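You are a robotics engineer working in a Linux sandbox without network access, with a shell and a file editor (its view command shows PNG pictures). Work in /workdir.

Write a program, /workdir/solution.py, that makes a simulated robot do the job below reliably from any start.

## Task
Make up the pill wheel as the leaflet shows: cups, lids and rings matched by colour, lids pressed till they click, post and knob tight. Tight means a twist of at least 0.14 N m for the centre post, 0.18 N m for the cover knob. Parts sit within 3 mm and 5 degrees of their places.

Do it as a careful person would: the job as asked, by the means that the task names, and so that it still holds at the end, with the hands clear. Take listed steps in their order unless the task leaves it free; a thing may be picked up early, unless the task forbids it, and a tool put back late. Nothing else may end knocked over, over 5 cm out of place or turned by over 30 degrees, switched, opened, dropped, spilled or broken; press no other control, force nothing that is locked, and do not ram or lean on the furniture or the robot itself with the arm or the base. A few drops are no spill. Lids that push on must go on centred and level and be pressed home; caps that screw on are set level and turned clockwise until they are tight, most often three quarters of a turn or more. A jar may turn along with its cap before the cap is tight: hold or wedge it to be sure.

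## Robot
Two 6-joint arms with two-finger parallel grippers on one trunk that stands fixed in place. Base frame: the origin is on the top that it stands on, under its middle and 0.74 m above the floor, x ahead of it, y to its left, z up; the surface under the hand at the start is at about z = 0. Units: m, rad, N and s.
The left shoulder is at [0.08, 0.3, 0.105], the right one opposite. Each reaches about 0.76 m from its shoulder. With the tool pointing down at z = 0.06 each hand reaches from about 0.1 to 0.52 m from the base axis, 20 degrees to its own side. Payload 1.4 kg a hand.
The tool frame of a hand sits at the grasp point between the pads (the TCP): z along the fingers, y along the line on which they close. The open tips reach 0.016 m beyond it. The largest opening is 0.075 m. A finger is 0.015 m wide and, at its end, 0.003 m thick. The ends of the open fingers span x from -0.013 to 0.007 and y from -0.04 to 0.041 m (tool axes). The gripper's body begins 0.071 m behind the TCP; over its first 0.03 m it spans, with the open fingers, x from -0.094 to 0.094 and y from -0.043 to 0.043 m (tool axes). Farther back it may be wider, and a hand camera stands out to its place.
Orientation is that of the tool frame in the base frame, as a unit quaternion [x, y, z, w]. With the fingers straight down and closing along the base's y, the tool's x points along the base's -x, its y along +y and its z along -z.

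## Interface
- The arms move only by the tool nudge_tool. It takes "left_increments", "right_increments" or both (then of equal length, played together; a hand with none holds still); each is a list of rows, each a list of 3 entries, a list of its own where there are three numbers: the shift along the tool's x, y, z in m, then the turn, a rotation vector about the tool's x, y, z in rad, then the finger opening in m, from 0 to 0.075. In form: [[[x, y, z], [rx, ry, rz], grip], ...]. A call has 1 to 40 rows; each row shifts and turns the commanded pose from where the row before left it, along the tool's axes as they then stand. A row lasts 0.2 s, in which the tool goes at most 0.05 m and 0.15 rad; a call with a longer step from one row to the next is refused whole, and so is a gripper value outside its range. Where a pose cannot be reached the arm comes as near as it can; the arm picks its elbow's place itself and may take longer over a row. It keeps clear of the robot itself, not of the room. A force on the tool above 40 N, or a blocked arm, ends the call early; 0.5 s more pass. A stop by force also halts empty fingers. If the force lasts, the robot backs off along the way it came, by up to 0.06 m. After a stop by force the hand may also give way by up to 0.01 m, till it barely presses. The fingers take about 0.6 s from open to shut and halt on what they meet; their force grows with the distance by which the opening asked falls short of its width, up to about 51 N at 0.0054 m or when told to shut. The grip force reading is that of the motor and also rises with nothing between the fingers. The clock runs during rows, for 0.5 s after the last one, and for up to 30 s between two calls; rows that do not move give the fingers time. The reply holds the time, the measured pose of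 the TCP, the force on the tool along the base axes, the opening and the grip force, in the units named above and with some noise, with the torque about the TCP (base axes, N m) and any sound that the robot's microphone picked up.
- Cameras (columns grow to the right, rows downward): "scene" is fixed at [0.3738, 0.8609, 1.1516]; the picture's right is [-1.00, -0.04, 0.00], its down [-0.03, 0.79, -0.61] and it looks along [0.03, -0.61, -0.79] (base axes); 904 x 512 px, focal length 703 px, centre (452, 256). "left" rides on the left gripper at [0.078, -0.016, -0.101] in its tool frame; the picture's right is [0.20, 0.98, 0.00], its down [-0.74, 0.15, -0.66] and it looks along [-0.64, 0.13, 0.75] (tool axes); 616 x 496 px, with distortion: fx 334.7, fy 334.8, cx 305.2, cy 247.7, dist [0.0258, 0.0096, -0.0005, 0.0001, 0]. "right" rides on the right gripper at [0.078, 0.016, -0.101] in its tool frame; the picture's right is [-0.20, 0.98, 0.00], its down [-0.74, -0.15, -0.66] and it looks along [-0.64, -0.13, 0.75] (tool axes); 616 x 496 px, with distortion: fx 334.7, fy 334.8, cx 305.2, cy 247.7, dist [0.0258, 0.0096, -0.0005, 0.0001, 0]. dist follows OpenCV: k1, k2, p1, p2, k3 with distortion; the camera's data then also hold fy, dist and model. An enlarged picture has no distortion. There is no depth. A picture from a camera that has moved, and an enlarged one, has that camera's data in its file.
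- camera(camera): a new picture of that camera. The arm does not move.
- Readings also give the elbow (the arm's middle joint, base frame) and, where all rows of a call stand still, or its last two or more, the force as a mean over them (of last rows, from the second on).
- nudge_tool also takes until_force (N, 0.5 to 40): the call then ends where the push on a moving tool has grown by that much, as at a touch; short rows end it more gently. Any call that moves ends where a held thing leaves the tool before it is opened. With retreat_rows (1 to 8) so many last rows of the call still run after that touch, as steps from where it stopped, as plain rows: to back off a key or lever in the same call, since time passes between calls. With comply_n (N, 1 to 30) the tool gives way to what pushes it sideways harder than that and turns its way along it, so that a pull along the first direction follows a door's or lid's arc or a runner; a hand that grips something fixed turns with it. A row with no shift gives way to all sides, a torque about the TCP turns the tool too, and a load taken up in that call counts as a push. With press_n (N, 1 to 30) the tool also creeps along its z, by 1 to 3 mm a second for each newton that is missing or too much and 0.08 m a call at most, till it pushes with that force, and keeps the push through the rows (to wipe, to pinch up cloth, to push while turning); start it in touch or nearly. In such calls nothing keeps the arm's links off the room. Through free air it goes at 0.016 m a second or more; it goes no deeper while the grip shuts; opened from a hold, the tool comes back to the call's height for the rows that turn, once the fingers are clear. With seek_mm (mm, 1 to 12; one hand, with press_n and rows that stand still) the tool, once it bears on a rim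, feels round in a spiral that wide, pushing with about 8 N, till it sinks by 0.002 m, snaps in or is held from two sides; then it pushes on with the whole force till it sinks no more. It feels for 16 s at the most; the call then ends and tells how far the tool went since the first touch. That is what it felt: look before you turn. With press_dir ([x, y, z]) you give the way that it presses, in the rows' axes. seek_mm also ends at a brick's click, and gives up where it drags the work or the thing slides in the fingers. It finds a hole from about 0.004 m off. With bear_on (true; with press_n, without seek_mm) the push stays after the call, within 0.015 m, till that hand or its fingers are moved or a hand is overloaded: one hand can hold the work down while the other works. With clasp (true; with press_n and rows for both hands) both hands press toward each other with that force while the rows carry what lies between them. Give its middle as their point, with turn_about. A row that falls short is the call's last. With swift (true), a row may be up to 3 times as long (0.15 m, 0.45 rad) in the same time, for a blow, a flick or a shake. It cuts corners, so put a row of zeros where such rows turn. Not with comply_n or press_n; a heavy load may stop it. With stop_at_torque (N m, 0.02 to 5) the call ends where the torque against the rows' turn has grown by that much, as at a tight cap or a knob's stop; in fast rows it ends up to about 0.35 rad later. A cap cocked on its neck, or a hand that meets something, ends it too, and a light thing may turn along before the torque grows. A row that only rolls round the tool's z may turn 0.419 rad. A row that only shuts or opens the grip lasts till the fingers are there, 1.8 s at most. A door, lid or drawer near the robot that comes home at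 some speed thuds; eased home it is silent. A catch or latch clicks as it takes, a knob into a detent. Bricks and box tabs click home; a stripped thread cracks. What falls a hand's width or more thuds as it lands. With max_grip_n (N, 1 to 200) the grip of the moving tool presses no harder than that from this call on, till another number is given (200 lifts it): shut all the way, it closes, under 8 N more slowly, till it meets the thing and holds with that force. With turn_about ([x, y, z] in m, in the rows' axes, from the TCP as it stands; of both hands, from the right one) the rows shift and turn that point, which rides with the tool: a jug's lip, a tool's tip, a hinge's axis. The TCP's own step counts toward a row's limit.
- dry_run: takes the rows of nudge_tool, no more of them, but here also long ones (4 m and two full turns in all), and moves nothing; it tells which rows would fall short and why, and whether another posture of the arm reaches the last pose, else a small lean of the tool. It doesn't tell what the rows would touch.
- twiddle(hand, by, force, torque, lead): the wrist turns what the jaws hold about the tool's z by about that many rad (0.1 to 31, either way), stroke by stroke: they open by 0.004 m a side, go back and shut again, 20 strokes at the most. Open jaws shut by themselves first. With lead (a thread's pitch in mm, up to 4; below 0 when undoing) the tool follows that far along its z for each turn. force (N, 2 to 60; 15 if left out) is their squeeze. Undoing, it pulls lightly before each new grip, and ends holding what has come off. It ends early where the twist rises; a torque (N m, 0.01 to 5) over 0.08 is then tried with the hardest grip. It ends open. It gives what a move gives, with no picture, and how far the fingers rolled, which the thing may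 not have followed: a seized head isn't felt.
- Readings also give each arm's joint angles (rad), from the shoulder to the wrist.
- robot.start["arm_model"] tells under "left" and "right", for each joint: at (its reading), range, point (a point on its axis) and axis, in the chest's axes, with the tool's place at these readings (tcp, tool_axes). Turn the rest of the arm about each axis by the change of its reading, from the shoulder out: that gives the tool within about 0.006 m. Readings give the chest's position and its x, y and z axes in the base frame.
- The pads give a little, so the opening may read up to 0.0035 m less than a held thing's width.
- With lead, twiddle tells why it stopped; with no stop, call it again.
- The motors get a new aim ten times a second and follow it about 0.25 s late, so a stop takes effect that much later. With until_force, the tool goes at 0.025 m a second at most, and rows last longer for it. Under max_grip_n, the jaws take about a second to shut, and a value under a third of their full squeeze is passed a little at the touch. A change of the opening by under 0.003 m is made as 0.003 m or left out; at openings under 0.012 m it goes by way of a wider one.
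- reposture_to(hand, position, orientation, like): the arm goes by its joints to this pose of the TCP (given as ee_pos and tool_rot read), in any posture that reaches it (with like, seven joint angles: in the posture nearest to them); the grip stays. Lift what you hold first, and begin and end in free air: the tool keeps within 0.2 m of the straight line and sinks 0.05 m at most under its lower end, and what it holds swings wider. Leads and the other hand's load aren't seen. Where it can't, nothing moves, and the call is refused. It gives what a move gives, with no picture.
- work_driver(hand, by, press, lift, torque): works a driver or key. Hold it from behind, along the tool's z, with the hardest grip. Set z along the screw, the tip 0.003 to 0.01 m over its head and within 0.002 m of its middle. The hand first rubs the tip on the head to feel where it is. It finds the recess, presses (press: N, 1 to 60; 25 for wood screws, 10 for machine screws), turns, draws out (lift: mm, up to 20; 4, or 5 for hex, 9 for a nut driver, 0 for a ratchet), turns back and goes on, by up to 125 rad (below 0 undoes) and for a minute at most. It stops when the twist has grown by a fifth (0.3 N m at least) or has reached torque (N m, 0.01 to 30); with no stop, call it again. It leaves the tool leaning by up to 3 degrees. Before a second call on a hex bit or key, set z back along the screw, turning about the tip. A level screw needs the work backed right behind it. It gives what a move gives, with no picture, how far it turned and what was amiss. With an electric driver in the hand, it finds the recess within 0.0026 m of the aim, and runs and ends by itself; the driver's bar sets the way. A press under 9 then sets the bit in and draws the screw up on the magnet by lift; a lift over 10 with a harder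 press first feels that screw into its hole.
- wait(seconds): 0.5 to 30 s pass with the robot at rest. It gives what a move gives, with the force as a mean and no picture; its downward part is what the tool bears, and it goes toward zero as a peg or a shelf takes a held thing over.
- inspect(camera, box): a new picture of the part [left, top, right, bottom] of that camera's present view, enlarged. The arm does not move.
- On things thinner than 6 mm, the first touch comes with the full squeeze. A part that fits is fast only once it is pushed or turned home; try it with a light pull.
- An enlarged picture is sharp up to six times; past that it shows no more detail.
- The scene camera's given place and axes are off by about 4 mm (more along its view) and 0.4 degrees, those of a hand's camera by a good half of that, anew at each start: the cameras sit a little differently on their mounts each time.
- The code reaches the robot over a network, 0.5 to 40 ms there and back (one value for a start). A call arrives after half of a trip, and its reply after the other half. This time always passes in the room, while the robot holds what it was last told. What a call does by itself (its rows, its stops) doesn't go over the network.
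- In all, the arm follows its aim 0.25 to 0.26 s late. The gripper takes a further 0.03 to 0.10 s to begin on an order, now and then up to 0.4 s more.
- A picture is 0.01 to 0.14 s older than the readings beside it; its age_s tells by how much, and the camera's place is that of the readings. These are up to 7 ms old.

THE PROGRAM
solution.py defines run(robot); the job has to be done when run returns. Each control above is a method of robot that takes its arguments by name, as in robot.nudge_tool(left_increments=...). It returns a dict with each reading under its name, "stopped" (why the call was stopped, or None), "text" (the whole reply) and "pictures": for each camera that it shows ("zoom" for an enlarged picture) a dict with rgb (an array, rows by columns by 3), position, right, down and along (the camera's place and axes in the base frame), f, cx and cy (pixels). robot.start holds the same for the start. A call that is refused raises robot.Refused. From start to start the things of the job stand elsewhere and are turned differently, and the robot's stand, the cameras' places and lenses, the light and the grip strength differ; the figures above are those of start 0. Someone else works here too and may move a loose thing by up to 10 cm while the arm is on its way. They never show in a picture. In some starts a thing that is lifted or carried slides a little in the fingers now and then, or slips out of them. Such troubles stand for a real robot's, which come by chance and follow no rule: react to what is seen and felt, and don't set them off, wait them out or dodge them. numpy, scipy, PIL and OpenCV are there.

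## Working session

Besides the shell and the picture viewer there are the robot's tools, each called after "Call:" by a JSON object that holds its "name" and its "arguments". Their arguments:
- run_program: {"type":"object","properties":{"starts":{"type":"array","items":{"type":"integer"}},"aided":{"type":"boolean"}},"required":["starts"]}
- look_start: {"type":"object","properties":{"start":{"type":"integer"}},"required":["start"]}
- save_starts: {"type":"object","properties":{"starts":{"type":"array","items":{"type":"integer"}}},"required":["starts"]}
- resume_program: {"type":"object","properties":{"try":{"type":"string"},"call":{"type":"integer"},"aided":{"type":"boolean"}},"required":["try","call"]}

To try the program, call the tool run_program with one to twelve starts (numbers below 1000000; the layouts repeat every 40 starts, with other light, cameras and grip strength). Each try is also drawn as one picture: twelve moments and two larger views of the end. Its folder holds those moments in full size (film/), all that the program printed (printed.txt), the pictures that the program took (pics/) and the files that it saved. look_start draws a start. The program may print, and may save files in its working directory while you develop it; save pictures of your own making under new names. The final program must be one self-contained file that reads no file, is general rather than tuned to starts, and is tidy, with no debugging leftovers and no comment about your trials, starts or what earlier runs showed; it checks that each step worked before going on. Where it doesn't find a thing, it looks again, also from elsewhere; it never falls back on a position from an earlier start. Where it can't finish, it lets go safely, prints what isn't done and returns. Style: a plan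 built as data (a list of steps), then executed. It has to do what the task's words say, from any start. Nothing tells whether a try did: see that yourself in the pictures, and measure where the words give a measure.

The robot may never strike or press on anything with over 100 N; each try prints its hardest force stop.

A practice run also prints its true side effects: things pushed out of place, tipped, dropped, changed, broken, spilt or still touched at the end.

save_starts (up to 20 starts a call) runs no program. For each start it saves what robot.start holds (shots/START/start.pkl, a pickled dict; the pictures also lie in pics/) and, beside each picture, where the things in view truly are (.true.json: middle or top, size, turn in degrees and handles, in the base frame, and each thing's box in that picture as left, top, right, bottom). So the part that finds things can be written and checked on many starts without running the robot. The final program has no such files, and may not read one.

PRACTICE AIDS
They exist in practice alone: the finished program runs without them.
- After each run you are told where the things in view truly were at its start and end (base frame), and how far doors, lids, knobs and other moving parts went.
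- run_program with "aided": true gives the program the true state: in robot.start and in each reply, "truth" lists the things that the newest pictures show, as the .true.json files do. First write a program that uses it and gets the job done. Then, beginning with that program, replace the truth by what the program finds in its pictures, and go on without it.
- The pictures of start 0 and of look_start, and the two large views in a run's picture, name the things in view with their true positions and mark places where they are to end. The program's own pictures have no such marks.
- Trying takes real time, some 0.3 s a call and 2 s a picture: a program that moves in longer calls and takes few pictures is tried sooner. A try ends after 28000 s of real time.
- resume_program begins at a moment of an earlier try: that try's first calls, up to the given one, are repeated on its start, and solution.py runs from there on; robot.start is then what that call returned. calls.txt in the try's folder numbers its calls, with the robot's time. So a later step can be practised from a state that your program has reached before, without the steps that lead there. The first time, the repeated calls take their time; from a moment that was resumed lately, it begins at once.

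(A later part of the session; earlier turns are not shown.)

```bash
cd /workdir && cat src/e_survey.py src/f_sight.py
```

```text
# ---------------------------------------------------------------- finding things

CELL = 0.004
GRID = np.stack(np.meshgrid(np.arange(-0.2, 0.92, CELL), np.arange(-0.56, 0.8, CELL), [0.0], indexing="ij"), -1)[:, :, 0]
RANGE_ERROR = {"cup": 0.014, "lid": 0.008, "knob": 0.03, "post": 0.035, "cover": 0.015}  # of a distance told by size


def page_points(across, upward):
    return np.array([[-rise * np.sin(PAGE_LEAN), side, rise * np.cos(PAGE_LEAN)] for side in across for rise in upward])


def in_plain_sight(table, view, leaflet=True):
    """A mask of the picture without the arms and the leaflet."""
    balls = np.vstack([part for arm in table.arms for part in arm_balls(arm, arm.pose, arm.gap)]
                      + [[*arm.root[:2], height, 0.04] for arm in table.arms for height in (0.02, 0.06)])
    free = 1 - view.covered(balls[balls[:, 3] > 0.015] * [1, 1, 1, 1.2])
    if leaflet and table.leaflet is not None:
        page = table.leaflet @ page_points(np.linspace(-0.51, 0.51, 9) * PAGE_WIDTH, np.linspace(0, PAGE_HEIGHT, 7))
        ahead = [point for point in page if view.scale(point) < view.focal[0] / 0.04]
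        if len(ahead) > 2:
            cv2.fillConvexPoly(free, cv2.convexHull(view.project(ahead).astype(np.int32)), 0)
    return free


def from_above(view, image, height):
    """The picture, laid out on the table's grid at that height."""
    return sample(image, view.project(GRID + UP * height))


def disc(radius):
    cells = np.arange(-int(radius / CELL), int(radius / CELL) + 1) * CELL
    return (np.hypot(*np.meshgrid(cells, cells)) <= radius).astype(np.float32)


def mean_round(image, radius):
    return cv2.filter2D(image, -1, disc(radius) / disc(radius).sum(), borderType=cv2.BORDER_CONSTANT)


def find_leaflet(table, view):
    """Fits the leaning page to the paper white in the picture."""
    free = in_plain_sight(table, view, leaflet=False)
    paper = cv2.GaussianBlur(view.mask("paper") * free, (0, 0), 1.5)
    across, upward = np.linspace(-0.5, 0.5, 15) * (PAGE_WIDTH - 0.016), np.linspace(0.008, PAGE_HEIGHT - 0.008, 9)
    page = page_points(across, upward)
    border = np.vstack([page_points(across, (-0.012, PAGE_HEIGHT + 0.012)), page_points(np.array([-0.5, 0.5]) * (PAGE_WIDTH + 0.024), upward)])

    def share(points, poses):
        cos, sin = np.cos(poses[:, 2:]), np.sin(poses[:, 2:])
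        x, y, z = points.T
        pixels = view.project(np.stack([poses[:, :1] + cos * x - sin * y, poses[:, 1:2] + sin * x + cos * y, z + 0 * cos], -1))
        return sample(paper, pixels).sum(1) / (sample(free, pixels).sum(1) + 0.15 * len(points))

    poses = np.array(list(itertools.product(np.arange(0.15, 0.9, 0.04), np.arange(-0.5, 0.55, 0.05), np.pi + np.arange(-1.4, 1.5, 0.2))))
    around = np.array(list(itertools.product((-1, 0, 1), repeat=3))) * [0.02, 0.025, 0.1]
    poses = poses[np.argsort(share(border, poses) - 2 * share(page, poses))[:60]]
    for shrink in (1.0, 1.0, 0.5, 0.5, 0.25, 0.25, 0.12, 0.12):
        trials = (poses[:, None] + shrink * around).reshape(-1, 3)
        scores = (share(page, trials) - share(border, trials)).reshape(len(poses), -1)
        poses += shrink * around[scores.argmax(1)]
    x, y, yaw = poses[scores.max(1).argmax()]
    if scores.max() > 0.3:
        table.leaflet = standing([x, y, 0.0], yaw)


def find_wheel(table, eye, view):
    """Looks for the seven colours in their circle; tells whether they were found."""
    free = in_plain_sight(table, view)
    paints = [paint for paint, _ in wheel_solids(table)[:len(COLOURS)]]
    maps = [np.minimum(mean_round(from_above(view, view.mask(paint) * free, RING[1][1]), 0.026), 0.12) for paint in paints]
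    deck = mean_round(from_above(view, view.mask("paper") * free, DECK), DISC[0][0])
    options = []
    for yaw in np.radians(np.arange(0, 360, 6)):
        offsets = [np.round(turn(UP * yaw) @ ring_place(colour) / CELL).astype(int)[:2] for colour in COLOURS]
        votes = 0.6 * deck + sum(np.roll(found, -offset, (0, 1)) for found, offset in zip(maps, offsets))
        options.append((votes.max(), yaw, np.argmax(votes)))
    votes, yaw, cell = max(options)
    if votes < 0.4:
        return False
    guess = standing(GRID.reshape(-1, 3)[cell], yaw)
    close = eye.look(guess.p, 0.13)
    for slack in (0.014, 0.005):
        guess, share = fit(close, wheel_solids(table), guess, np.array([slack, slack, 0.0005]), np.array([1e-4, 1e-4, 0.15]))
    if share > 0.3:
        table.move_wheel(guess)
    return share > 0.3


def candidates(table, view, free, thing):
    """Places where the picture has a patch of the thing's colour and size that nothing else accounts for."""
    def patches(floor):
        found = from_above(view, view.mask(thing.paint) * free, floor + BULK[thing.kind][0][2] / 2)
        return mean_round(found, radius) - 0.8 * mean_round(found, 2.2 * radius)

    def within(reach, place):
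        return np.linalg.norm(GRID[..., :2] - place[:2], axis=2) < reach

    radius = 0.02 if thing.kind == "post" else thing.radius
    score, floors = patches(0.0), np.zeros(GRID.shape[:2])
    taken = [(0.02, other.middle) for other in table.standing_things() if other is not thing and other.paint == thing.paint]
    taken += [(COVER_RADIUS, other.middle) for other in table.standing_things() if other is table.cover is not thing]
    taken += [(0.105, table.wheel.p)] if table.wheel is not None else []
    for reach, place in taken + [(fixture[2] + 0.01, fixture) for fixture in table.fixtures]:
        score[within(reach, place)] = 0
    if table.cover.fitted:
        roof, height = within(COVER_RADIUS, table.cover.pose.p), table.cover.pose.p[2] + COVER_ROOF
        score[roof], floors[roof] = patches(height)[roof], height
    places = []
    while score.max() > 0.3 and len(places) < 4:
        places.append(GRID.reshape(-1, 3)[np.argmax(score)] + UP * floors.flat[np.argmax(score)])
        score[within(2 * radius, places[-1])] = 0
    return places


def lying(thing, middle, yaw):
    """The pose of the thing on its side, with its axis toward yaw."""
    axes = turn(UP * yaw) @ turn([0, np.pi / 2, 0])
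    return Pose(axes, np.array([middle[0], middle[1], thing.width / 2]) - axes @ thing.points.mean(0))


def locate(view, thing, guess, slack, sway=1e-4, hidden_by=()):
    """The pose of a thing close to the guess, and the share of its outline that is seen there."""
    if thing.kind == "cover":
        return match_edges(view, COLOURLESS["cover"], guess, np.max(slack), 0.0)
    return fit(view, [(thing.paint, thing.points)], guess, slack, sway, hidden_by)


def pinpoint(view, thing, guess, hidden_by=()):
    """Locates a thing that rests at the guess's height, though it may be a centimetre or two from it."""
    slack, sway = 0.03 if thing.kind == "cover" else 0.018, np.array([1e-4, 1e-4, 1e-4 if guess.tilt < 0.4 else 0.22])
    if thing.kind in COLOURLESS:
        pose, share = match_edges(view, COLOURLESS[thing.kind], guess, slack, sway)
    else:
        pose, score = match(view, thing.paint, thing.points, guess, slack)
        pose, share = locate(view, thing, pose, 0.005, sway, hidden_by) if score > 0.3 else (guess, 0.0)
    middle = thing.points.mean(0)
    distance = np.linalg.norm(pose @ middle - view.pose.p)
    ray, back = (pose @ middle - view.pose.p) / distance, guess @ middle - pose @ middle
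    # The distance is told by the thing's size, by the height at which it rests, and by the guess.
    shifts = (0.0, back[2] / min(ray[2], -0.05), back @ ray)
    spreads = np.array([RANGE_ERROR[thing.kind] * distance, 0.002 / ray[2], slack / 2])
    return pose.shifted(ray * np.average(shifts, weights=spreads ** -2)), share


def looks_hollow(view, pose, top):
    inner = view.project(pose @ rims(((0.004, top), (0.007, top), (0.01, top))))
    rim = view.project(pose @ rims(((0.0142, top),)))
    return np.median(sample(view.val, inner)) < 0.85 * np.median(sample(view.val, rim))


def readings(view, thing, place):
    """The ways in which the patch at this place could be the thing: how well each fits, and the pose."""
    pose, share = pinpoint(view, thing, standing(place))
    if thing.kind in ("cup", "lid"):
        hollow = looks_hollow(view, pose, SHAPES[thing.kind][-1][1])
        return [(share - 0.25 * (hollow != (thing.kind == "cup")), pose)]
    if thing.kind != "post":
        return [(share, pose)]
    found = [pinpoint(view, thing, lying(thing, place, yaw))[::-1] for yaw in np.radians(np.arange(0, 360, 22.5))]
    return sorted(found + [(share, pose)], key=lambda pair: -pair[0])


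def survey(table, eye):
    """Takes a picture and finds in it what is missing, or no longer where it was."""
    view = eye.look()
    if table.wheel is None:
        find_wheel(table, eye, view)
    free = in_plain_sight(table, view)
    loose = [thing for thing in table.things if not thing.fitted and all(arm.load is not thing for arm in table.arms)]
    for thing in loose:
        places = candidates(table, view, free, thing)
        if thing.pose is not None:
            if any(span(place, thing.middle) < thing.radius + 0.004 for place in places) and thing is not table.cover:
                continue
            places = [place for place in places if 0.02 < span(place, thing.middle) < 0.14]
        for place in places:
            close = eye.look(place + thing.points.mean(0), 0.06 if thing is table.cover else 0.05)
            alike = [other for other in table.things if other.paint == thing.paint]
            (score, pose), seen = max(((readings(close, other, place)[0], other) for other in alike), key=lambda pair: pair[0][0])
            if score > (0.7 if seen.kind in ("cup", "lid") else 0.52) and seen in loose:
                seen.pose = pose
                table.ground.append(pose.p[:2].tolist())
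                if seen is thing:
                    break


# ---------------------------------------------------------------- the hands' cameras

def fingertip(side, gap):
    """The last 16 mm of a finger, in the tool's axes."""
    corners = np.array([(6.2, 0.3, 16), (6.2, 3.1, 16), (-4.8, 0.3, 16), (-4.8, 3.1, 16),
                        (6.2, 0.8, 0), (6.2, 6.5, 0), (-20.5, 0.8, 0), (-20.5, 3.6, 0)]) / 1000
    return (corners + [0, gap / 2, 0]) * [1, side, 1]


def wheel_solids(table):
    """The coloured parts of the wheel as far as it is made up. They look pale through the cover."""
    solids = [(colour, rims(RING, ring_place(colour))) for colour in COLOURS]
    solids += [(thing.paint, thing.points + table.seat(thing))
               for thing in table.things if thing.fitted and thing.kind in ("cup", "lid")]
    veiled = table.cover.fitted or any(arm.load is table.cover for arm in table.arms)
    return [("pale " + paint if veiled else paint, points) for paint, points in solids]


def look_alikes(table, view, thing):
    """Outlines of the parts of the wheel that lie under the thing and have its colour."""
    top = (thing.points + table.seat(thing))[:, 2].max()
    return [silhouette(view, table.wheel, points)[1] for paint, points in wheel_solids(table)
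            if paint == thing.paint and points[:, 2].max() < top - 0.001]


def landmarks(table):
    """Loose things of bright colour whose places are known."""
    return [thing for thing in table.standing_things() if thing.kind in ("cup", "lid") and thing.upright and not thing.fitted]


def swivel_to_landmarks(view, table):
    """Turns the camera's pose till the colours in the picture lie on the landmarks."""
    marks = [(thing.paint, thing.middle) for thing in landmarks(table)]
    if table.wheel is not None:
        marks += [(colour, table.wheel @ (ring_place(colour) + UP * DECK)) for colour in COLOURS]
    reach, votes = 60, 0.0
    for paint, place in marks:
        if view.shows(place):
            blurred = cv2.GaussianBlur(view.mask(paint), (0, 0), min(40.0, 0.014 * view.scale(place)))
            padded = cv2.copyMakeBorder(blurred, *[reach] * 4, cv2.BORDER_CONSTANT, value=0)
            votes = votes + cv2.getRectSubPix(padded, (2 * reach + 1,) * 2, tuple(view.project(place) + reach))
    if np.max(votes) > 0:
        down, right = (np.array(np.unravel_index(np.argmax(votes), votes.shape)) - reach) / view.focal[::-1]
        view.pose = view.pose @ Pose(turn([0.9 * down, -0.9 * right, 0]), np.zeros(3))


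def sightings(view, table):
    """Landmarks in the picture: place on the table, place in the camera's axes, and the worth of that distance."""
    swivel_to_landmarks(view, table)
    found = []
    if table.wheel is not None and view.shows(table.wheel.p):
        pose, share = fit(view, wheel_solids(table), table.wheel, 0.012, 0.06)
        if share > 0.5:
            found += [(table.wheel @ spot, pose @ spot, 1.0) for spot in (ring_place(colour) + UP * DECK for colour in COLOURS)]
    for thing in landmarks(table):
        if view.shows(thing.middle, 0.025) and view.scale(thing.middle) > 900:
            guess, score = match(view, thing.paint, thing.points, thing.pose, 0.02)
            pose, share = fit(view, [(thing.paint, thing.points)], guess, 0.006, 1e-4)
            if score > 0.6 and share > 0.7:
                found.append((thing.middle, pose @ thing.points.mean(0), 0.25))
    return [(place, view.pose.inverse() @ seen, worth) for place, seen, worth in found]


def mount_offset(arm, view):
    """Where the open fingertips show in the picture, against where they should."""
    guess = view.pose @ arm.lens(arm.errors).inverse()
    pose, share = fit(view, [("dark", fingertip(side, arm.opening)) for side in (-1, 1)], guess, 0.004, 1e-4)
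    return (guess.inverse() @ pose).p if share > 0.5 else None


def solve_errors(arm, records):
    def misses(errors):
        parts = [errors / ERROR_SPREAD]
        for reading, places, seen, worth in records:
            miss = (arm.true_pose(reading, errors) @ arm.lens(errors)).inverse() @ places - seen
            rays = seen / np.linalg.norm(seen, axis=1, keepdims=True)
            miss -= rays * (miss * rays).sum(1, keepdims=True) * (1 - worth[:, None])
            parts.append(miss.ravel() / 0.0012)
        return np.concatenate(parts)

    solution = least_squares(misses, arm.errors, loss="soft_l1", x_scale=ERROR_SPREAD, max_nfev=25)
    arm.errors = solution.x
    return float(np.median(np.abs(solution.fun[len(ERROR_SPREAD):]))) * 0.0012


def vantage(table, arm, place, pitch, lean, roll, distances=(0.115, 0.15)):
    """A pose from which the hand's camera has the place well in view, or None."""
    room = Room(table, arm)
    swing = bearing(place - arm.root)
    for back, short in itertools.product(distances, (0.0, 0.04, -0.04, 0.08)):
        axes = wrist_axes(swing, pitch, lean, roll) @ FINGERS_DOWN
        pose = Pose(axes, place - short * heading(swing) - axes @ [-0.015, 0, back])
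        sight = np.linspace([*arm.mount.p, 0.0], [*(pose.inverse() @ place), 0.02], 24)[6:]
        unhidden = not arm.calibrated or gap_to_balls(sight, hand_balls(WIDE_OPEN, arm.sign)) > 0
        if unhidden and arm.reserve(pose) > 0.05 and room.at(pose, WIDE_OPEN) > 0.035 and passable(table, arm, pose):
            return pose
    return None


def calibrate(table, arm, centres):
    """Looks at the landmarks round one of the centres from several sides, and finds what the readings are off by."""
    postures = [(0.1, 0, 0), (0.1, 0, -0.8), (0.15, 0, -1.6), (0.15, 0.45, -1.5), (0.65, 0, 0), (0.15, -0.45, 1.5),
                (0.15, 0, 1.6), (0.1, 0, 0.8), (0.35, 0.3, 0.3), (0.35, -0.3, -0.3)]
    records, scatter = [], 1.0
    arm.jaws(WIDE_OPEN)
    offsets = []
    for posture in postures:
        pose = next(filter(None, (vantage(table, arm, centre, *posture) for centre in centres)), None)
        if pose is None:
            continue
        travel(table, arm, pose)
        view = arm.look()
        offset = mount_offset(arm, view)
        if offset is not None:
            offsets.append(arm.mount_shift - offset)
            arm.mount_shift = np.median(offsets, axis=0)
        found = sightings(view, table)
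        if found:
            records.append((arm.reading, *(np.array(column) for column in zip(*found))))
            scatter = solve_errors(arm, records)
    if len(records) < 3 or scatter > 0.002 or not offsets:
        raise Trouble(f"the {arm.side} arm could not be calibrated")
    arm.calibrated = True


def lookouts(table, place, distances):
    """Takes a hand to one pose after another from which its camera sees the place."""
    for arm in sorted(table.arms, key=lambda arm: span(arm.root, place) - 0.15 * arm.sign):
        for roll in (0.0, 0.8, -0.8) if arm.calibrated else ():
            poses = (vantage(table, arm, place, pitch, 0.0, roll, distances) for pitch in (0.0, 0.3, 0.55, 0.8))
            pose = next((pose for pose in poses if pose is not None), None)
            if pose is not None:
                arm.gap = WIDE_OPEN
                travel(table, arm, pose)
                yield arm


def search(table, found, near):
    """Looks round until found() holds: with the scene camera, then with the hands' cameras from place to place."""
    survey(table, table.scene)
    if found():
        return True
    for arm in table.arms:
        park(table, arm)
    survey(table, table.scene)
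    places = [np.array([x, y, 0.0]) for x in (0.08, 0.23, 0.42, 0.62) for y in (-0.3, -0.08, 0.13, 0.34, 0.55)]
    for place in [near * [1, 1, 0]] + sorted(places, key=lambda place: span(place, near)):
        for arm in itertools.islice(lookouts(table, place, (0.16, 0.2, 0.25)), 2):
            survey(table, arm)
            if found():
                return True
    return False


def examine_post(table):
    """Looks at the post from near by until it is plain whether it stands, or which way it lies."""
    post = table.post
    for arm in lookouts(table, post.middle, (0.11, 0.15)):
        found = readings(arm.look(post.middle, 0.055), post, post.middle * [1, 1, 0])
        score, best = found[0]
        if score > 0.5 and all(score - other > 0.08 for other, rival in found if rival.R[:, 2] @ best.R[:, 2] < 0.5):
            post.pose = best
            return
        if score < 0.3:
            break
    table.lose(post)
    raise Trouble("the post is not where it was")


def track_wheel(table, arm):
    """Finds the wheel anew in the hand's picture, near where it was; tells whether that worked."""
    view = arm.look()
    hidden = [] if arm.load is None else [silhouette(view, arm.pose @ arm.hold, arm.load.points)[1]]
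    level = standing(table.wheel.p, bearing(table.wheel.R[:, 0]))
    pose, share = fit(view, wheel_solids(table), level, 0.008, np.array([0.008, 0.008, 0.08]), hidden)
    if share > 0.35:
        table.move_wheel(pose)
    return share > 0.35


def refind_wheel(table, arm):
    """Finds the wheel after it has been moved."""
    if not any(find_wheel(table, eye, eye.look()) for eye in (arm, table.scene)):
        table.lose_wheel()
        raise Trouble("the wheel is not where it was")
```

```bash
cd /workdir && cat src/g_hands.py src/h_fit.py
```

```text
# ---------------------------------------------------------------- taking and setting down

TIP_HEIGHTS = {"cup": 0.013, "lid": 0.003, "knob": 0.0035, "post": 0.022, "cover": 0.0455}  # over the thing's underside
SQUEEZE = {"cup": 14, "lid": 16, "knob": 22, "post": 25, "cover": 30}
PAD = np.array([0.001, 0.0, 0.010])
FINGER_ENDS = np.array([[0.007, 0.0, 0.016], [-0.005, 0.0, 0.016]])
SIGHT_LINE = np.array([-0.66, 0.0, 1.0])  # along which the hand's camera sees a held thing
LEEWAY = 0.007  # between each finger and the thing, on the way down
HOVER = 0.045
ROOMY = 0.014
YAWS = np.radians(np.arange(0, 360, 10))
PITCHES = (0.0, -0.25, 0.15, 0.3, 0.45, 0.6, 0.7, *np.arange(0.8, 1.3, 0.03))


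def grasp_pose(thing, pose, yaw, pitch, higher=0.0):
    """The tool's pose for pinching the thing across its axis; higher up and nearer the tips where reach is short."""
    axes = facing(yaw, pitch)
    if pose.tilt < 0.4:
        pinch, tips = pose.p, pose.p[2] + TIP_HEIGHTS[thing.kind] + higher
    else:
        pinch = pose @ (UP * 0.7 * BULK[thing.kind][0][2])
        tips = pinch[2] - 0.008
    place = pinch - axes @ PAD - 0.5 * higher * heading(yaw)
    return Pose(axes, np.array([place[0], place[1], tips - (FINGER_ENDS @ axes[2]).min()]))


def merit(arm, room, pose, gap, least_reserve=0.02):
    """How good a pose is to work at; None if it won't do."""
    reserve = arm.reserve(pose)
    if reserve < least_reserve:
        return None
    space = min(room.at(pose, gap), room.at(arm.nearest(above(pose, 0.025), 0.02), gap) - 0.002)
    if space < 0.003:
        return None
    return min(space, ROOMY) / ROOMY + 0.6 * min(reserve / 0.15, 1) - 0.02 * abs(arm.joints(pose)[5])


def grasps(table, arm, thing, pose, pitches, least_reserve=0.02):
    """The ways for this arm to take the thing, best first: merit and (yaw, pitch, higher)."""
    room = Room(table, arm, thing, pose)
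    along = bearing(pose.R[:, 2])
    yaws = YAWS + bearing(pose.p - arm.root) if pose.tilt < 0.4 else (along, along + np.pi)
    found = []
    for yaw, pitch in itertools.product(yaws, pitches):
        for higher in (0.0, 0.004, 0.007, 0.009) if thing.kind in ("cup", "cover") and pitch > 0.7 else (0.0,):
            tool = grasp_pose(thing, pose, yaw, pitch, higher)
            worth = merit(arm, room, tool, thing.width + 2 * LEEWAY, least_reserve)
            if worth is not None:
                worth -= sum(max(0.0, 0.6 - np.linalg.norm(turn_vector(axes.T @ tool.R))) for by, axes in thing.tried if by is arm)
                found.append((worth - 0.5 * abs(pitch) - 20 * higher, (yaw, pitch, higher)))
    return sorted(found, reverse=True)


def lower_onto(arm, thing, goal):
    """Lines the open fingers up well over the thing and brings them down round it, in corrected steps."""
    top = max(pillar[3] for pillar in thing.pillars(thing.pose)[:1 if thing.upright else None])
    clear = top + 0.012 - (goal @ FINGER_ENDS)[:, 2].min()
    for height in np.linspace(clear, 0.0, int(clear / 0.009) + 2)[:-1]:
        step = arm.nearest(above(goal, height), 0.02)
        arm.settle(step, 0.002 if height == clear else 0.003, tries=3)
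        if abs((arm.pose.inverse() @ step).p[1]) > (arm.gap - thing.width) / 2 - 0.002:
            raise Trouble(f"the hand does not line up with the {thing}")
    arm.settle(goal, 0.0012)
    if np.linalg.norm(arm.pose.p - goal.p) > 0.005:
        raise Trouble(f"the hand does not get down to the {thing}")


def seen_in_hand(arm):
    """The load's pose in the tool's axes as the camera has it, or None. It can only slide and rock between the pads."""
    thing = arm.load
    view = arm.look(arm.pose @ (arm.hold @ thing.points.mean(0)), 0.038)
    view.pose = arm.lens(arm.errors)
    pose, share = locate(view, thing, arm.hold, np.array([0.003, 0.0005, 0.005]), np.array([0.005, 0.08, 0.005]))
    return pose if share > 0.5 else None


def check_hold(arm):
    """Notes how the load has slid since it was taken; tells whether it still sits well enough."""
    if not arm.grips(arm.load):
        raise Trouble(f"the {arm.load} has slipped out")
    before, now = arm.hold_as_seen, seen_in_hand(arm)
    if before is None or now is None:
        return True
    slid = now @ before.inverse()
    shift, rocked = np.linalg.norm(slid @ arm.hold.p - arm.hold.p), np.linalg.norm(turn_vector(slid.R))
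    if shift > 0.0012 or rocked > 0.03:
        arm.hold, arm.hold_as_seen = slid @ arm.hold, now
    return shift < 0.004 and rocked < 0.1


def take(table, arm, thing, way):
    """Takes the thing and lifts it a little."""
    goal, room = grasp_pose(thing, thing.pose, *way), Room(table, arm, thing, thing.pose)
    arm.gap = thing.width + 2 * LEEWAY
    if room.at(goal, arm.gap + LEEWAY) > min(ROOMY, room.at(goal, arm.gap) - 0.001):
        arm.gap += LEEWAY
    thing.tried += ((arm, goal.R),)
    travel(table, arm, above(goal, HOVER))
    view = arm.look(thing.middle, 0.045)
    pose, share = pinpoint(view, thing, thing.pose, look_alikes(table, view, thing) if table.on_wheel(thing.middle) else ())
    if share < thing.least_share:
        table.lose(thing)
        raise Trouble(f"the {thing} is not where it was")
    thing.pose, goal = pose, grasp_pose(thing, pose, *way)
    if min(arm.reserve(goal), Room(table, arm, thing, pose, floor=-0.005).at(goal, arm.gap)) < 0.0:
        raise Trouble(f"the {thing} has to be taken another way")
    lower_onto(arm, thing, goal)
    arm.jaws(0, max_grip_n=SQUEEZE[thing.kind])
    if not arm.grips(thing):
        table.lose(thing)
        raise Trouble(f"the fingers missed the {thing}")
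    hold, middle = arm.pose.inverse() @ thing.pose, thing.points.mean(0)
    arm.load, arm.hold, thing.tried = thing, hold.shifted([0, -(hold @ middle)[1], 0]), ()
    arm.hold_as_seen = seen_in_hand(arm)
    if arm.hold_as_seen is not None:
        miss = (arm.hold_as_seen @ middle - arm.hold @ middle) * [1, 0, 1]
        arm.hold = arm.hold.shifted(miss - 0.35 * miss[2] * SIGHT_LINE)
    arm.rise(0.02)


def let_go(arm, leeway):
    thing, arm.load = arm.load, None
    thing.pose = arm.pose @ arm.hold
    arm.jaws(thing.width + 2 * leeway)


def free_spots(table, thing, near):
    """Places among the known things that have room for this one, best first."""
    grid = np.array(list(itertools.product(np.arange(0.08, 0.56, 0.02), np.arange(-0.16, 0.7, 0.02))))
    edges = ConvexHull(table.ground).equations
    pillars = table.pillars(without=thing)
    space = (np.linalg.norm(grid[:, None] - pillars[:, :2], axis=2) - pillars[:, 2]).min(1) - thing.radius
    reach = np.linalg.norm(grid - table.left.root[:2], axis=1)
    elbow_room = np.min([np.linalg.norm(grid - place[:2], axis=1) for place in (table.left.root, table.right.root, MAST[0])], axis=0)
    usable = ((grid @ edges[:, :2].T + edges[:, 2]).max(1) < 0) & (space > 0.015) & (elbow_room > 0.16) & (reach < 0.46)
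    worth = 12 * np.minimum(space, 0.045) - np.linalg.norm(grid - near[:2], axis=1) - 2 * np.maximum(reach - 0.42, 0)
    return [np.append(grid[index], 0.0) for index in np.argsort(-worth) if usable[index]]


def raising_grasps(table, arm, thing, pose, least_reserve=0.02):
    """The ways to take a lying thing that let the hand stand it up."""
    ways = grasps(table, arm, thing, pose, (0.83, 0.78, 0.88, -0.6), least_reserve)
    return [(worth, way) for worth, way in ways if facing(*way[:2])[:, 2] @ pose.R[:, 2] < 0]


def handy_grasps(table, thing, pose, least):
    """The ways in which the left hand can go on with the thing from this pose with ease."""
    left = table.left
    ways = grasps(table, left, thing, pose, (0.0,), 0.12) if pose.tilt < 0.4 else raising_grasps(table, left, thing, pose, 0.08)
    return [way for worth, way in ways if worth + 0.5 * abs(way[1]) > least]


def parking(table, arm, attitude):
    """Where to set the load down, in that attitude, so that the left hand can go on with it; else where it came from."""
    thing, room = arm.load, Room(table, arm, arm.load, floor=-0.02)
    for least, spot in itertools.product((1.4, 1.0), free_spots(table, thing, thing.pose.p)):
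        options = []
        for yaw in YAWS[::2]:
            pose = standing(spot, yaw) @ attitude
            worth = merit(arm, room, pose @ arm.hold.inverse(), thing.width + 2 * LEEWAY, 0.06)
            if worth is not None and worth > least:
                options.append((worth, yaw))
        for _, yaw in sorted(options, reverse=True)[:1 if attitude.tilt < 0.4 else None]:
            pose = standing(spot, yaw) @ attitude
            if handy_grasps(table, thing, pose, least) and passable(table, arm, pose @ arm.hold.inverse(), 0.025):
                return pose
    return thing.pose


def set_down(table, arm, attitude):
    thing, place = arm.load, parking(table, arm, attitude)
    goal = place @ arm.hold.inverse()
    travel(table, arm, above(goal, 0.025))
    if not arm.grips(thing):
        raise Trouble(f"the {thing} has slipped out")
    arm.settle(arm.nearest(above(goal, 0.012), 0.02), 0.002)
    arm.press(2, 0.022)
    let_go(arm, LEEWAY)
    thing.pose = Pose(place.R, np.append(thing.pose.p[:2], place.p[2]))
    arm.rise(HOVER)


def moves(table, thing):
    """Which arm may take the thing and how, best first, and the attitude to set it down in; None if it can go on the wheel."""
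    def ranked(ways_of):
        found = [(worth, way, arm) for arm in table.arms if arm.calibrated for worth, way in ways_of(arm)]
        return [(arm, way) for _, way, arm in sorted(found, key=lambda option: -option[0])]

    upright = standing([0.0, 0.0, 0.0])
    level = thing.upright and not table.on_wheel(thing.middle)
    if level:
        yield from ((table.left, way, None) for way in handy_grasps(table, thing, thing.pose, 0.95))
    if not thing.upright:
        yield from ((arm, way, upright) for arm, way in ranked(lambda arm: raising_grasps(table, arm, thing, thing.pose)))
    for arm, way in ranked(lambda arm: grasps(table, arm, thing, thing.pose, PITCHES)):
        ready = level and arm is table.left and way[1] == 0.0
        yield arm, way, None if ready else upright if thing.upright else lying(thing, (0.0, 0.0), 0.0)


def next_move(table, thing):
    """The best of the moves that the robot's own body allows."""
    barred = []
    for arm, way, attitude in moves(table, thing):
        goal = grasp_pose(thing, thing.pose, *way)
        if all(by is not arm or np.linalg.norm(turn_vector(axes.T @ goal.R)) > 0.2 for by, axes in barred):
            if passable(table, arm, goal, HOVER):
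                return arm, way, attitude
            barred.append((arm, goal.R))
    raise Trouble(f"no hand can take the {thing}")


def bring(table, thing):
    """Gets the thing into the left hand, upright and held from straight above."""
    survey(table, table.scene)
    for _ in range(4):
        if thing is table.post:
            examine_post(table)
        arm, way, attitude = next_move(table, thing)
        take(table, arm, thing, way)
        if attitude is None:
            return
        set_down(table, arm, attitude)
    raise Trouble(f"the {thing} could not be brought within reach")


# ---------------------------------------------------------------- fitting

# Heights over the seat: where a part is lined up, where it is held up if it misses its place, and where it
# comes to rest before it is turned or pressed home.
LINE_UP = {"post": 0.05, "cup": 0.05, "lid": 0.05, "cover": 0.082, "knob": 0.04}
ENTRY = {"post": 0.011, "cup": 0.009, "lid": 0.0065, "cover": 0.026, "knob": 0.0085}
REST = {"post": 0.005, "cup": 0.0, "lid": 0.0015, "cover": 0.0, "knob": 0.0052}
FEELERS = np.array([(0.6, 0), (1.8, 0), (-0.6, 0), (0.6, 1.2), (0.6, -1.2), (0.6, 0), (3, 0), (-1.8, 0)]) / 1000
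BESIDE_THE_BORE = (0.0, 0.0045)
TIGHT = {"post": 0.14, "knob": 0.18}
RELEASE = 0.004
PRESS_LEAN = 0.23  # puts the wrist over the fingertips, so that it does not give way sideways
STROKE_START, STROKE = 1.9, 3.8
STROKE_BEND = 0.06  # rad for a metre of reach


def best_yaw(table, arm, thing, pose_at, gap, drop):
    """The turn about the upright that leaves the hand most room and its joints most play."""
    room = Room(table, arm, thing)
    poses = [(pose_at(yaw), yaw) for yaw in YAWS]
    options = [(100 * min(room.at(pose, gap), 0.008) + 2 * min(arm.reserve(pose), 0.15) - 0.02 * abs(arm.joints(pose)[5]), yaw)
               for pose, yaw in poses if arm.reserve(pose) > 0.02 and room.at(pose, gap) > 0]
    for _, yaw in sorted(options, reverse=True):
        if passable(table, arm, pose_at(yaw), drop):
            return yaw
    raise Trouble(f"the hand cannot reach the place for the {thing}")


def height_on_axis(table, thing):
    """How far over its seat the left hand's camera sees a part; None if it doesn't see it centred there."""
    arm = table.left
    swivel = turn(UP * np.copysign(0.7, -arm.joints(arm.pose)[5]))
    for attempt in range(3):
        if attempt:
            travel(table, arm, Pose(swivel @ arm.pose.R, arm.pose.p))
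        if track_wheel(table, arm):
            seat = standing(table.wheel @ table.seat(thing))
            view = arm.look(seat @ thing.points.mean(0), 0.04)
            pose, share = locate(view, thing, seat, np.array([0.0006, 0.0006, 0.006]), hidden_by=look_alikes(table, view, thing))
            if share > thing.least_share and span(pose.p, seat.p) < 0.0025:
                return pose.p[2] - seat.p[2]
    return None


def sits(table, thing):
    height = height_on_axis(table, thing)
    return height is not None and height < REST[thing.kind] + 0.003


def over_seat(table, height, yaw, aside=(0.0, 0.0)):
    """The left tool's pose that holds its load that high over the seat, and aside along the tool's x and y."""
    arm = table.left
    pose = standing(table.wheel @ (table.seat(arm.load) + UP * height), yaw) @ arm.hold.inverse()
    return pose.shifted(pose.R[:, :2] @ aside)


def line_up(table, thing):
    """Carries the part over its seat; returns its turn there."""
    arm = table.left
    for _ in range(3):
        yaw = best_yaw(table, arm, thing, lambda yaw: over_seat(table, REST[thing.kind], yaw), thing.width + 2 * RELEASE,
                       LINE_UP[thing.kind])
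        travel(table, arm, over_seat(table, LINE_UP[thing.kind], yaw))
        if not check_hold(arm):
            raise Trouble(f"the {thing} has slid in the fingers")
        if track_wheel(table, arm):
            return yaw
        refind_wheel(table, arm)
    raise Trouble("the wheel is not in sight")


def touch(table, yaw, aside):
    """Lowers the load till it bears; returns its height over the seat there, as the camera has it."""
    arm, entry = table.left, ENTRY[table.left.load.kind]
    arm.settle(over_seat(table, entry + 0.008, yaw, aside), 0.0012, tries=3)
    if not track_wheel(table, arm):
        raise Trouble("the wheel is not where it was")
    arm.settle(over_seat(table, entry + 0.003, yaw, aside), 0.0006, tries=6)
    arm.press(3, entry + 0.004)
    track_wheel(table, arm)
    return (arm.pose @ arm.hold).p[2] - (table.wheel @ table.seat(arm.load))[2]


def set_on(table, thing):
    """Lowers the part onto its seat, a little to one side or another, until it is seen to sink in."""
    arm, entry, rest = table.left, ENTRY[thing.kind], REST[thing.kind]
    yaw = line_up(table, thing)
    if thing.kind in TIGHT:
        # These sink in by little, so a touch on top of the stud first gauges how they sit in the fingers.
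        lower = touch(table, yaw, BESIDE_THE_BORE) - entry
        arm.hold = arm.hold.shifted(lower * UP + np.clip(lower, -0.002, 0.002) * (SIGHT_LINE - UP))
        arm.rise(0.012)
    for attempt, aside in enumerate(FEELERS):
        if touch(table, yaw, aside) < rest + (0.42 + 0.025 * attempt) * (entry - rest) or arm.clicked:
            return
        arm.rise(0.012)
        if not check_hold(arm):
            break
    raise Trouble(f"the {thing} does not go into its place")


def place(table, thing):
    """Puts a part on its seat and checks that it sits there."""
    if thing.fitted:
        return
    arm = table.left
    bring(table, thing)
    arm.clicked = False
    set_on(table, thing)
    let_go(arm, RELEASE)
    thing.fitted = True
    table.move_wheel(table.wheel)
    arm.rise(0.03)
    if not arm.clicked and not sits(table, thing):
        thing.fitted = False
        raise Trouble(f"the {thing} does not sit in its place")


def press_home(table, lid):
    """Presses the lid's middle with the shut fingertips until it clicks; one that doesn't is set on anew."""
    arm = table.left

    def over_lid(height, yaw):
        axes = facing(yaw, PRESS_LEAN)
        return Pose(axes, table.wheel @ (table.seat(lid) + UP * (BULK["lid"][0][2] + height)) - axes @ FINGER_ENDS[0])

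    place(table, lid)
    arm.jaws(0, max_grip_n=10)
    yaw = best_yaw(table, arm, lid, lambda yaw: over_lid(0.0, yaw), 0.0, 0.02)
    travel(table, arm, over_lid(0.02, yaw))
    if not track_wheel(table, arm):
        refind_wheel(table, arm)
        raise Trouble("the wheel has been moved")
    arm.settle(over_lid(0.007, yaw), 0.001)
    for force in (16, 23, 30):
        arm.press(force)
        if arm.clicked:
            break
    arm.rise(0.035)
    if not arm.clicked:
        lid.fitted = False
        raise Trouble(f"the {lid} has not clicked")
    arm.jaws(lid.width + 2 * LEEWAY)
    if not sits(table, lid):
        raise Trouble(f"the {lid.paint} cup has tipped under the push")


def screw_tight(table, thing):
    """Turns the part clockwise, stroke by stroke, until two strokes in a row end at the twist that is needed."""
    arm = table.left

    def on_axis(yaw):
        return grasp_pose(thing, standing(table.wheel @ (table.seat(thing) + UP * 0.0025)), yaw, 0.0)

    def arc(by):
        """Clockwise round the wheel's axis."""
        return [on_axis(yaw) for yaw in bearing(-arm.pose.R[:, 0]) - np.linspace(0, by, int(abs(by) / 0.12) + 2)[1:]]

    def stroke():
        """The push that holds the wheel still bends the arm up, so the hand leans against that."""
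        lean = turn(np.cross(UP, table.wheel.p - arm.root) * STROKE_BEND)
        return [Pose(lean @ pose.R, np.append(pose.p[:2], arm.pose.p[2])) for pose in arc(STROKE)]

    stops = 0
    for _ in range(16):
        arm.follow(arc(arm.joints(arm.pose)[5] - STROKE_START))
        if not track_wheel(table, arm):
            raise Trouble("the wheel is not where it was")
        arm.settle(arc(0.0)[-1], 0.001, tries=3)
        arm.jaws(0, max_grip_n=45)
        if not arm.grips(thing):
            raise Trouble(f"the fingers missed the {thing}")
        stopped = arm.follow(stroke(), press_n=9, stop_at_torque=TIGHT[thing.kind] + 0.08)
        arm.press(1, 0.0)
        arm.jaws(thing.width + 2 * LEEWAY)
        stops = stops + 1 if stopped else 0
        if stops == 2:
            break
    arm.rise(0.03)
    if stops < 2 or (height_on_axis(table, thing) or 0.0) > 0.0025:
        raise Trouble(f"the {thing} is not tight")
```

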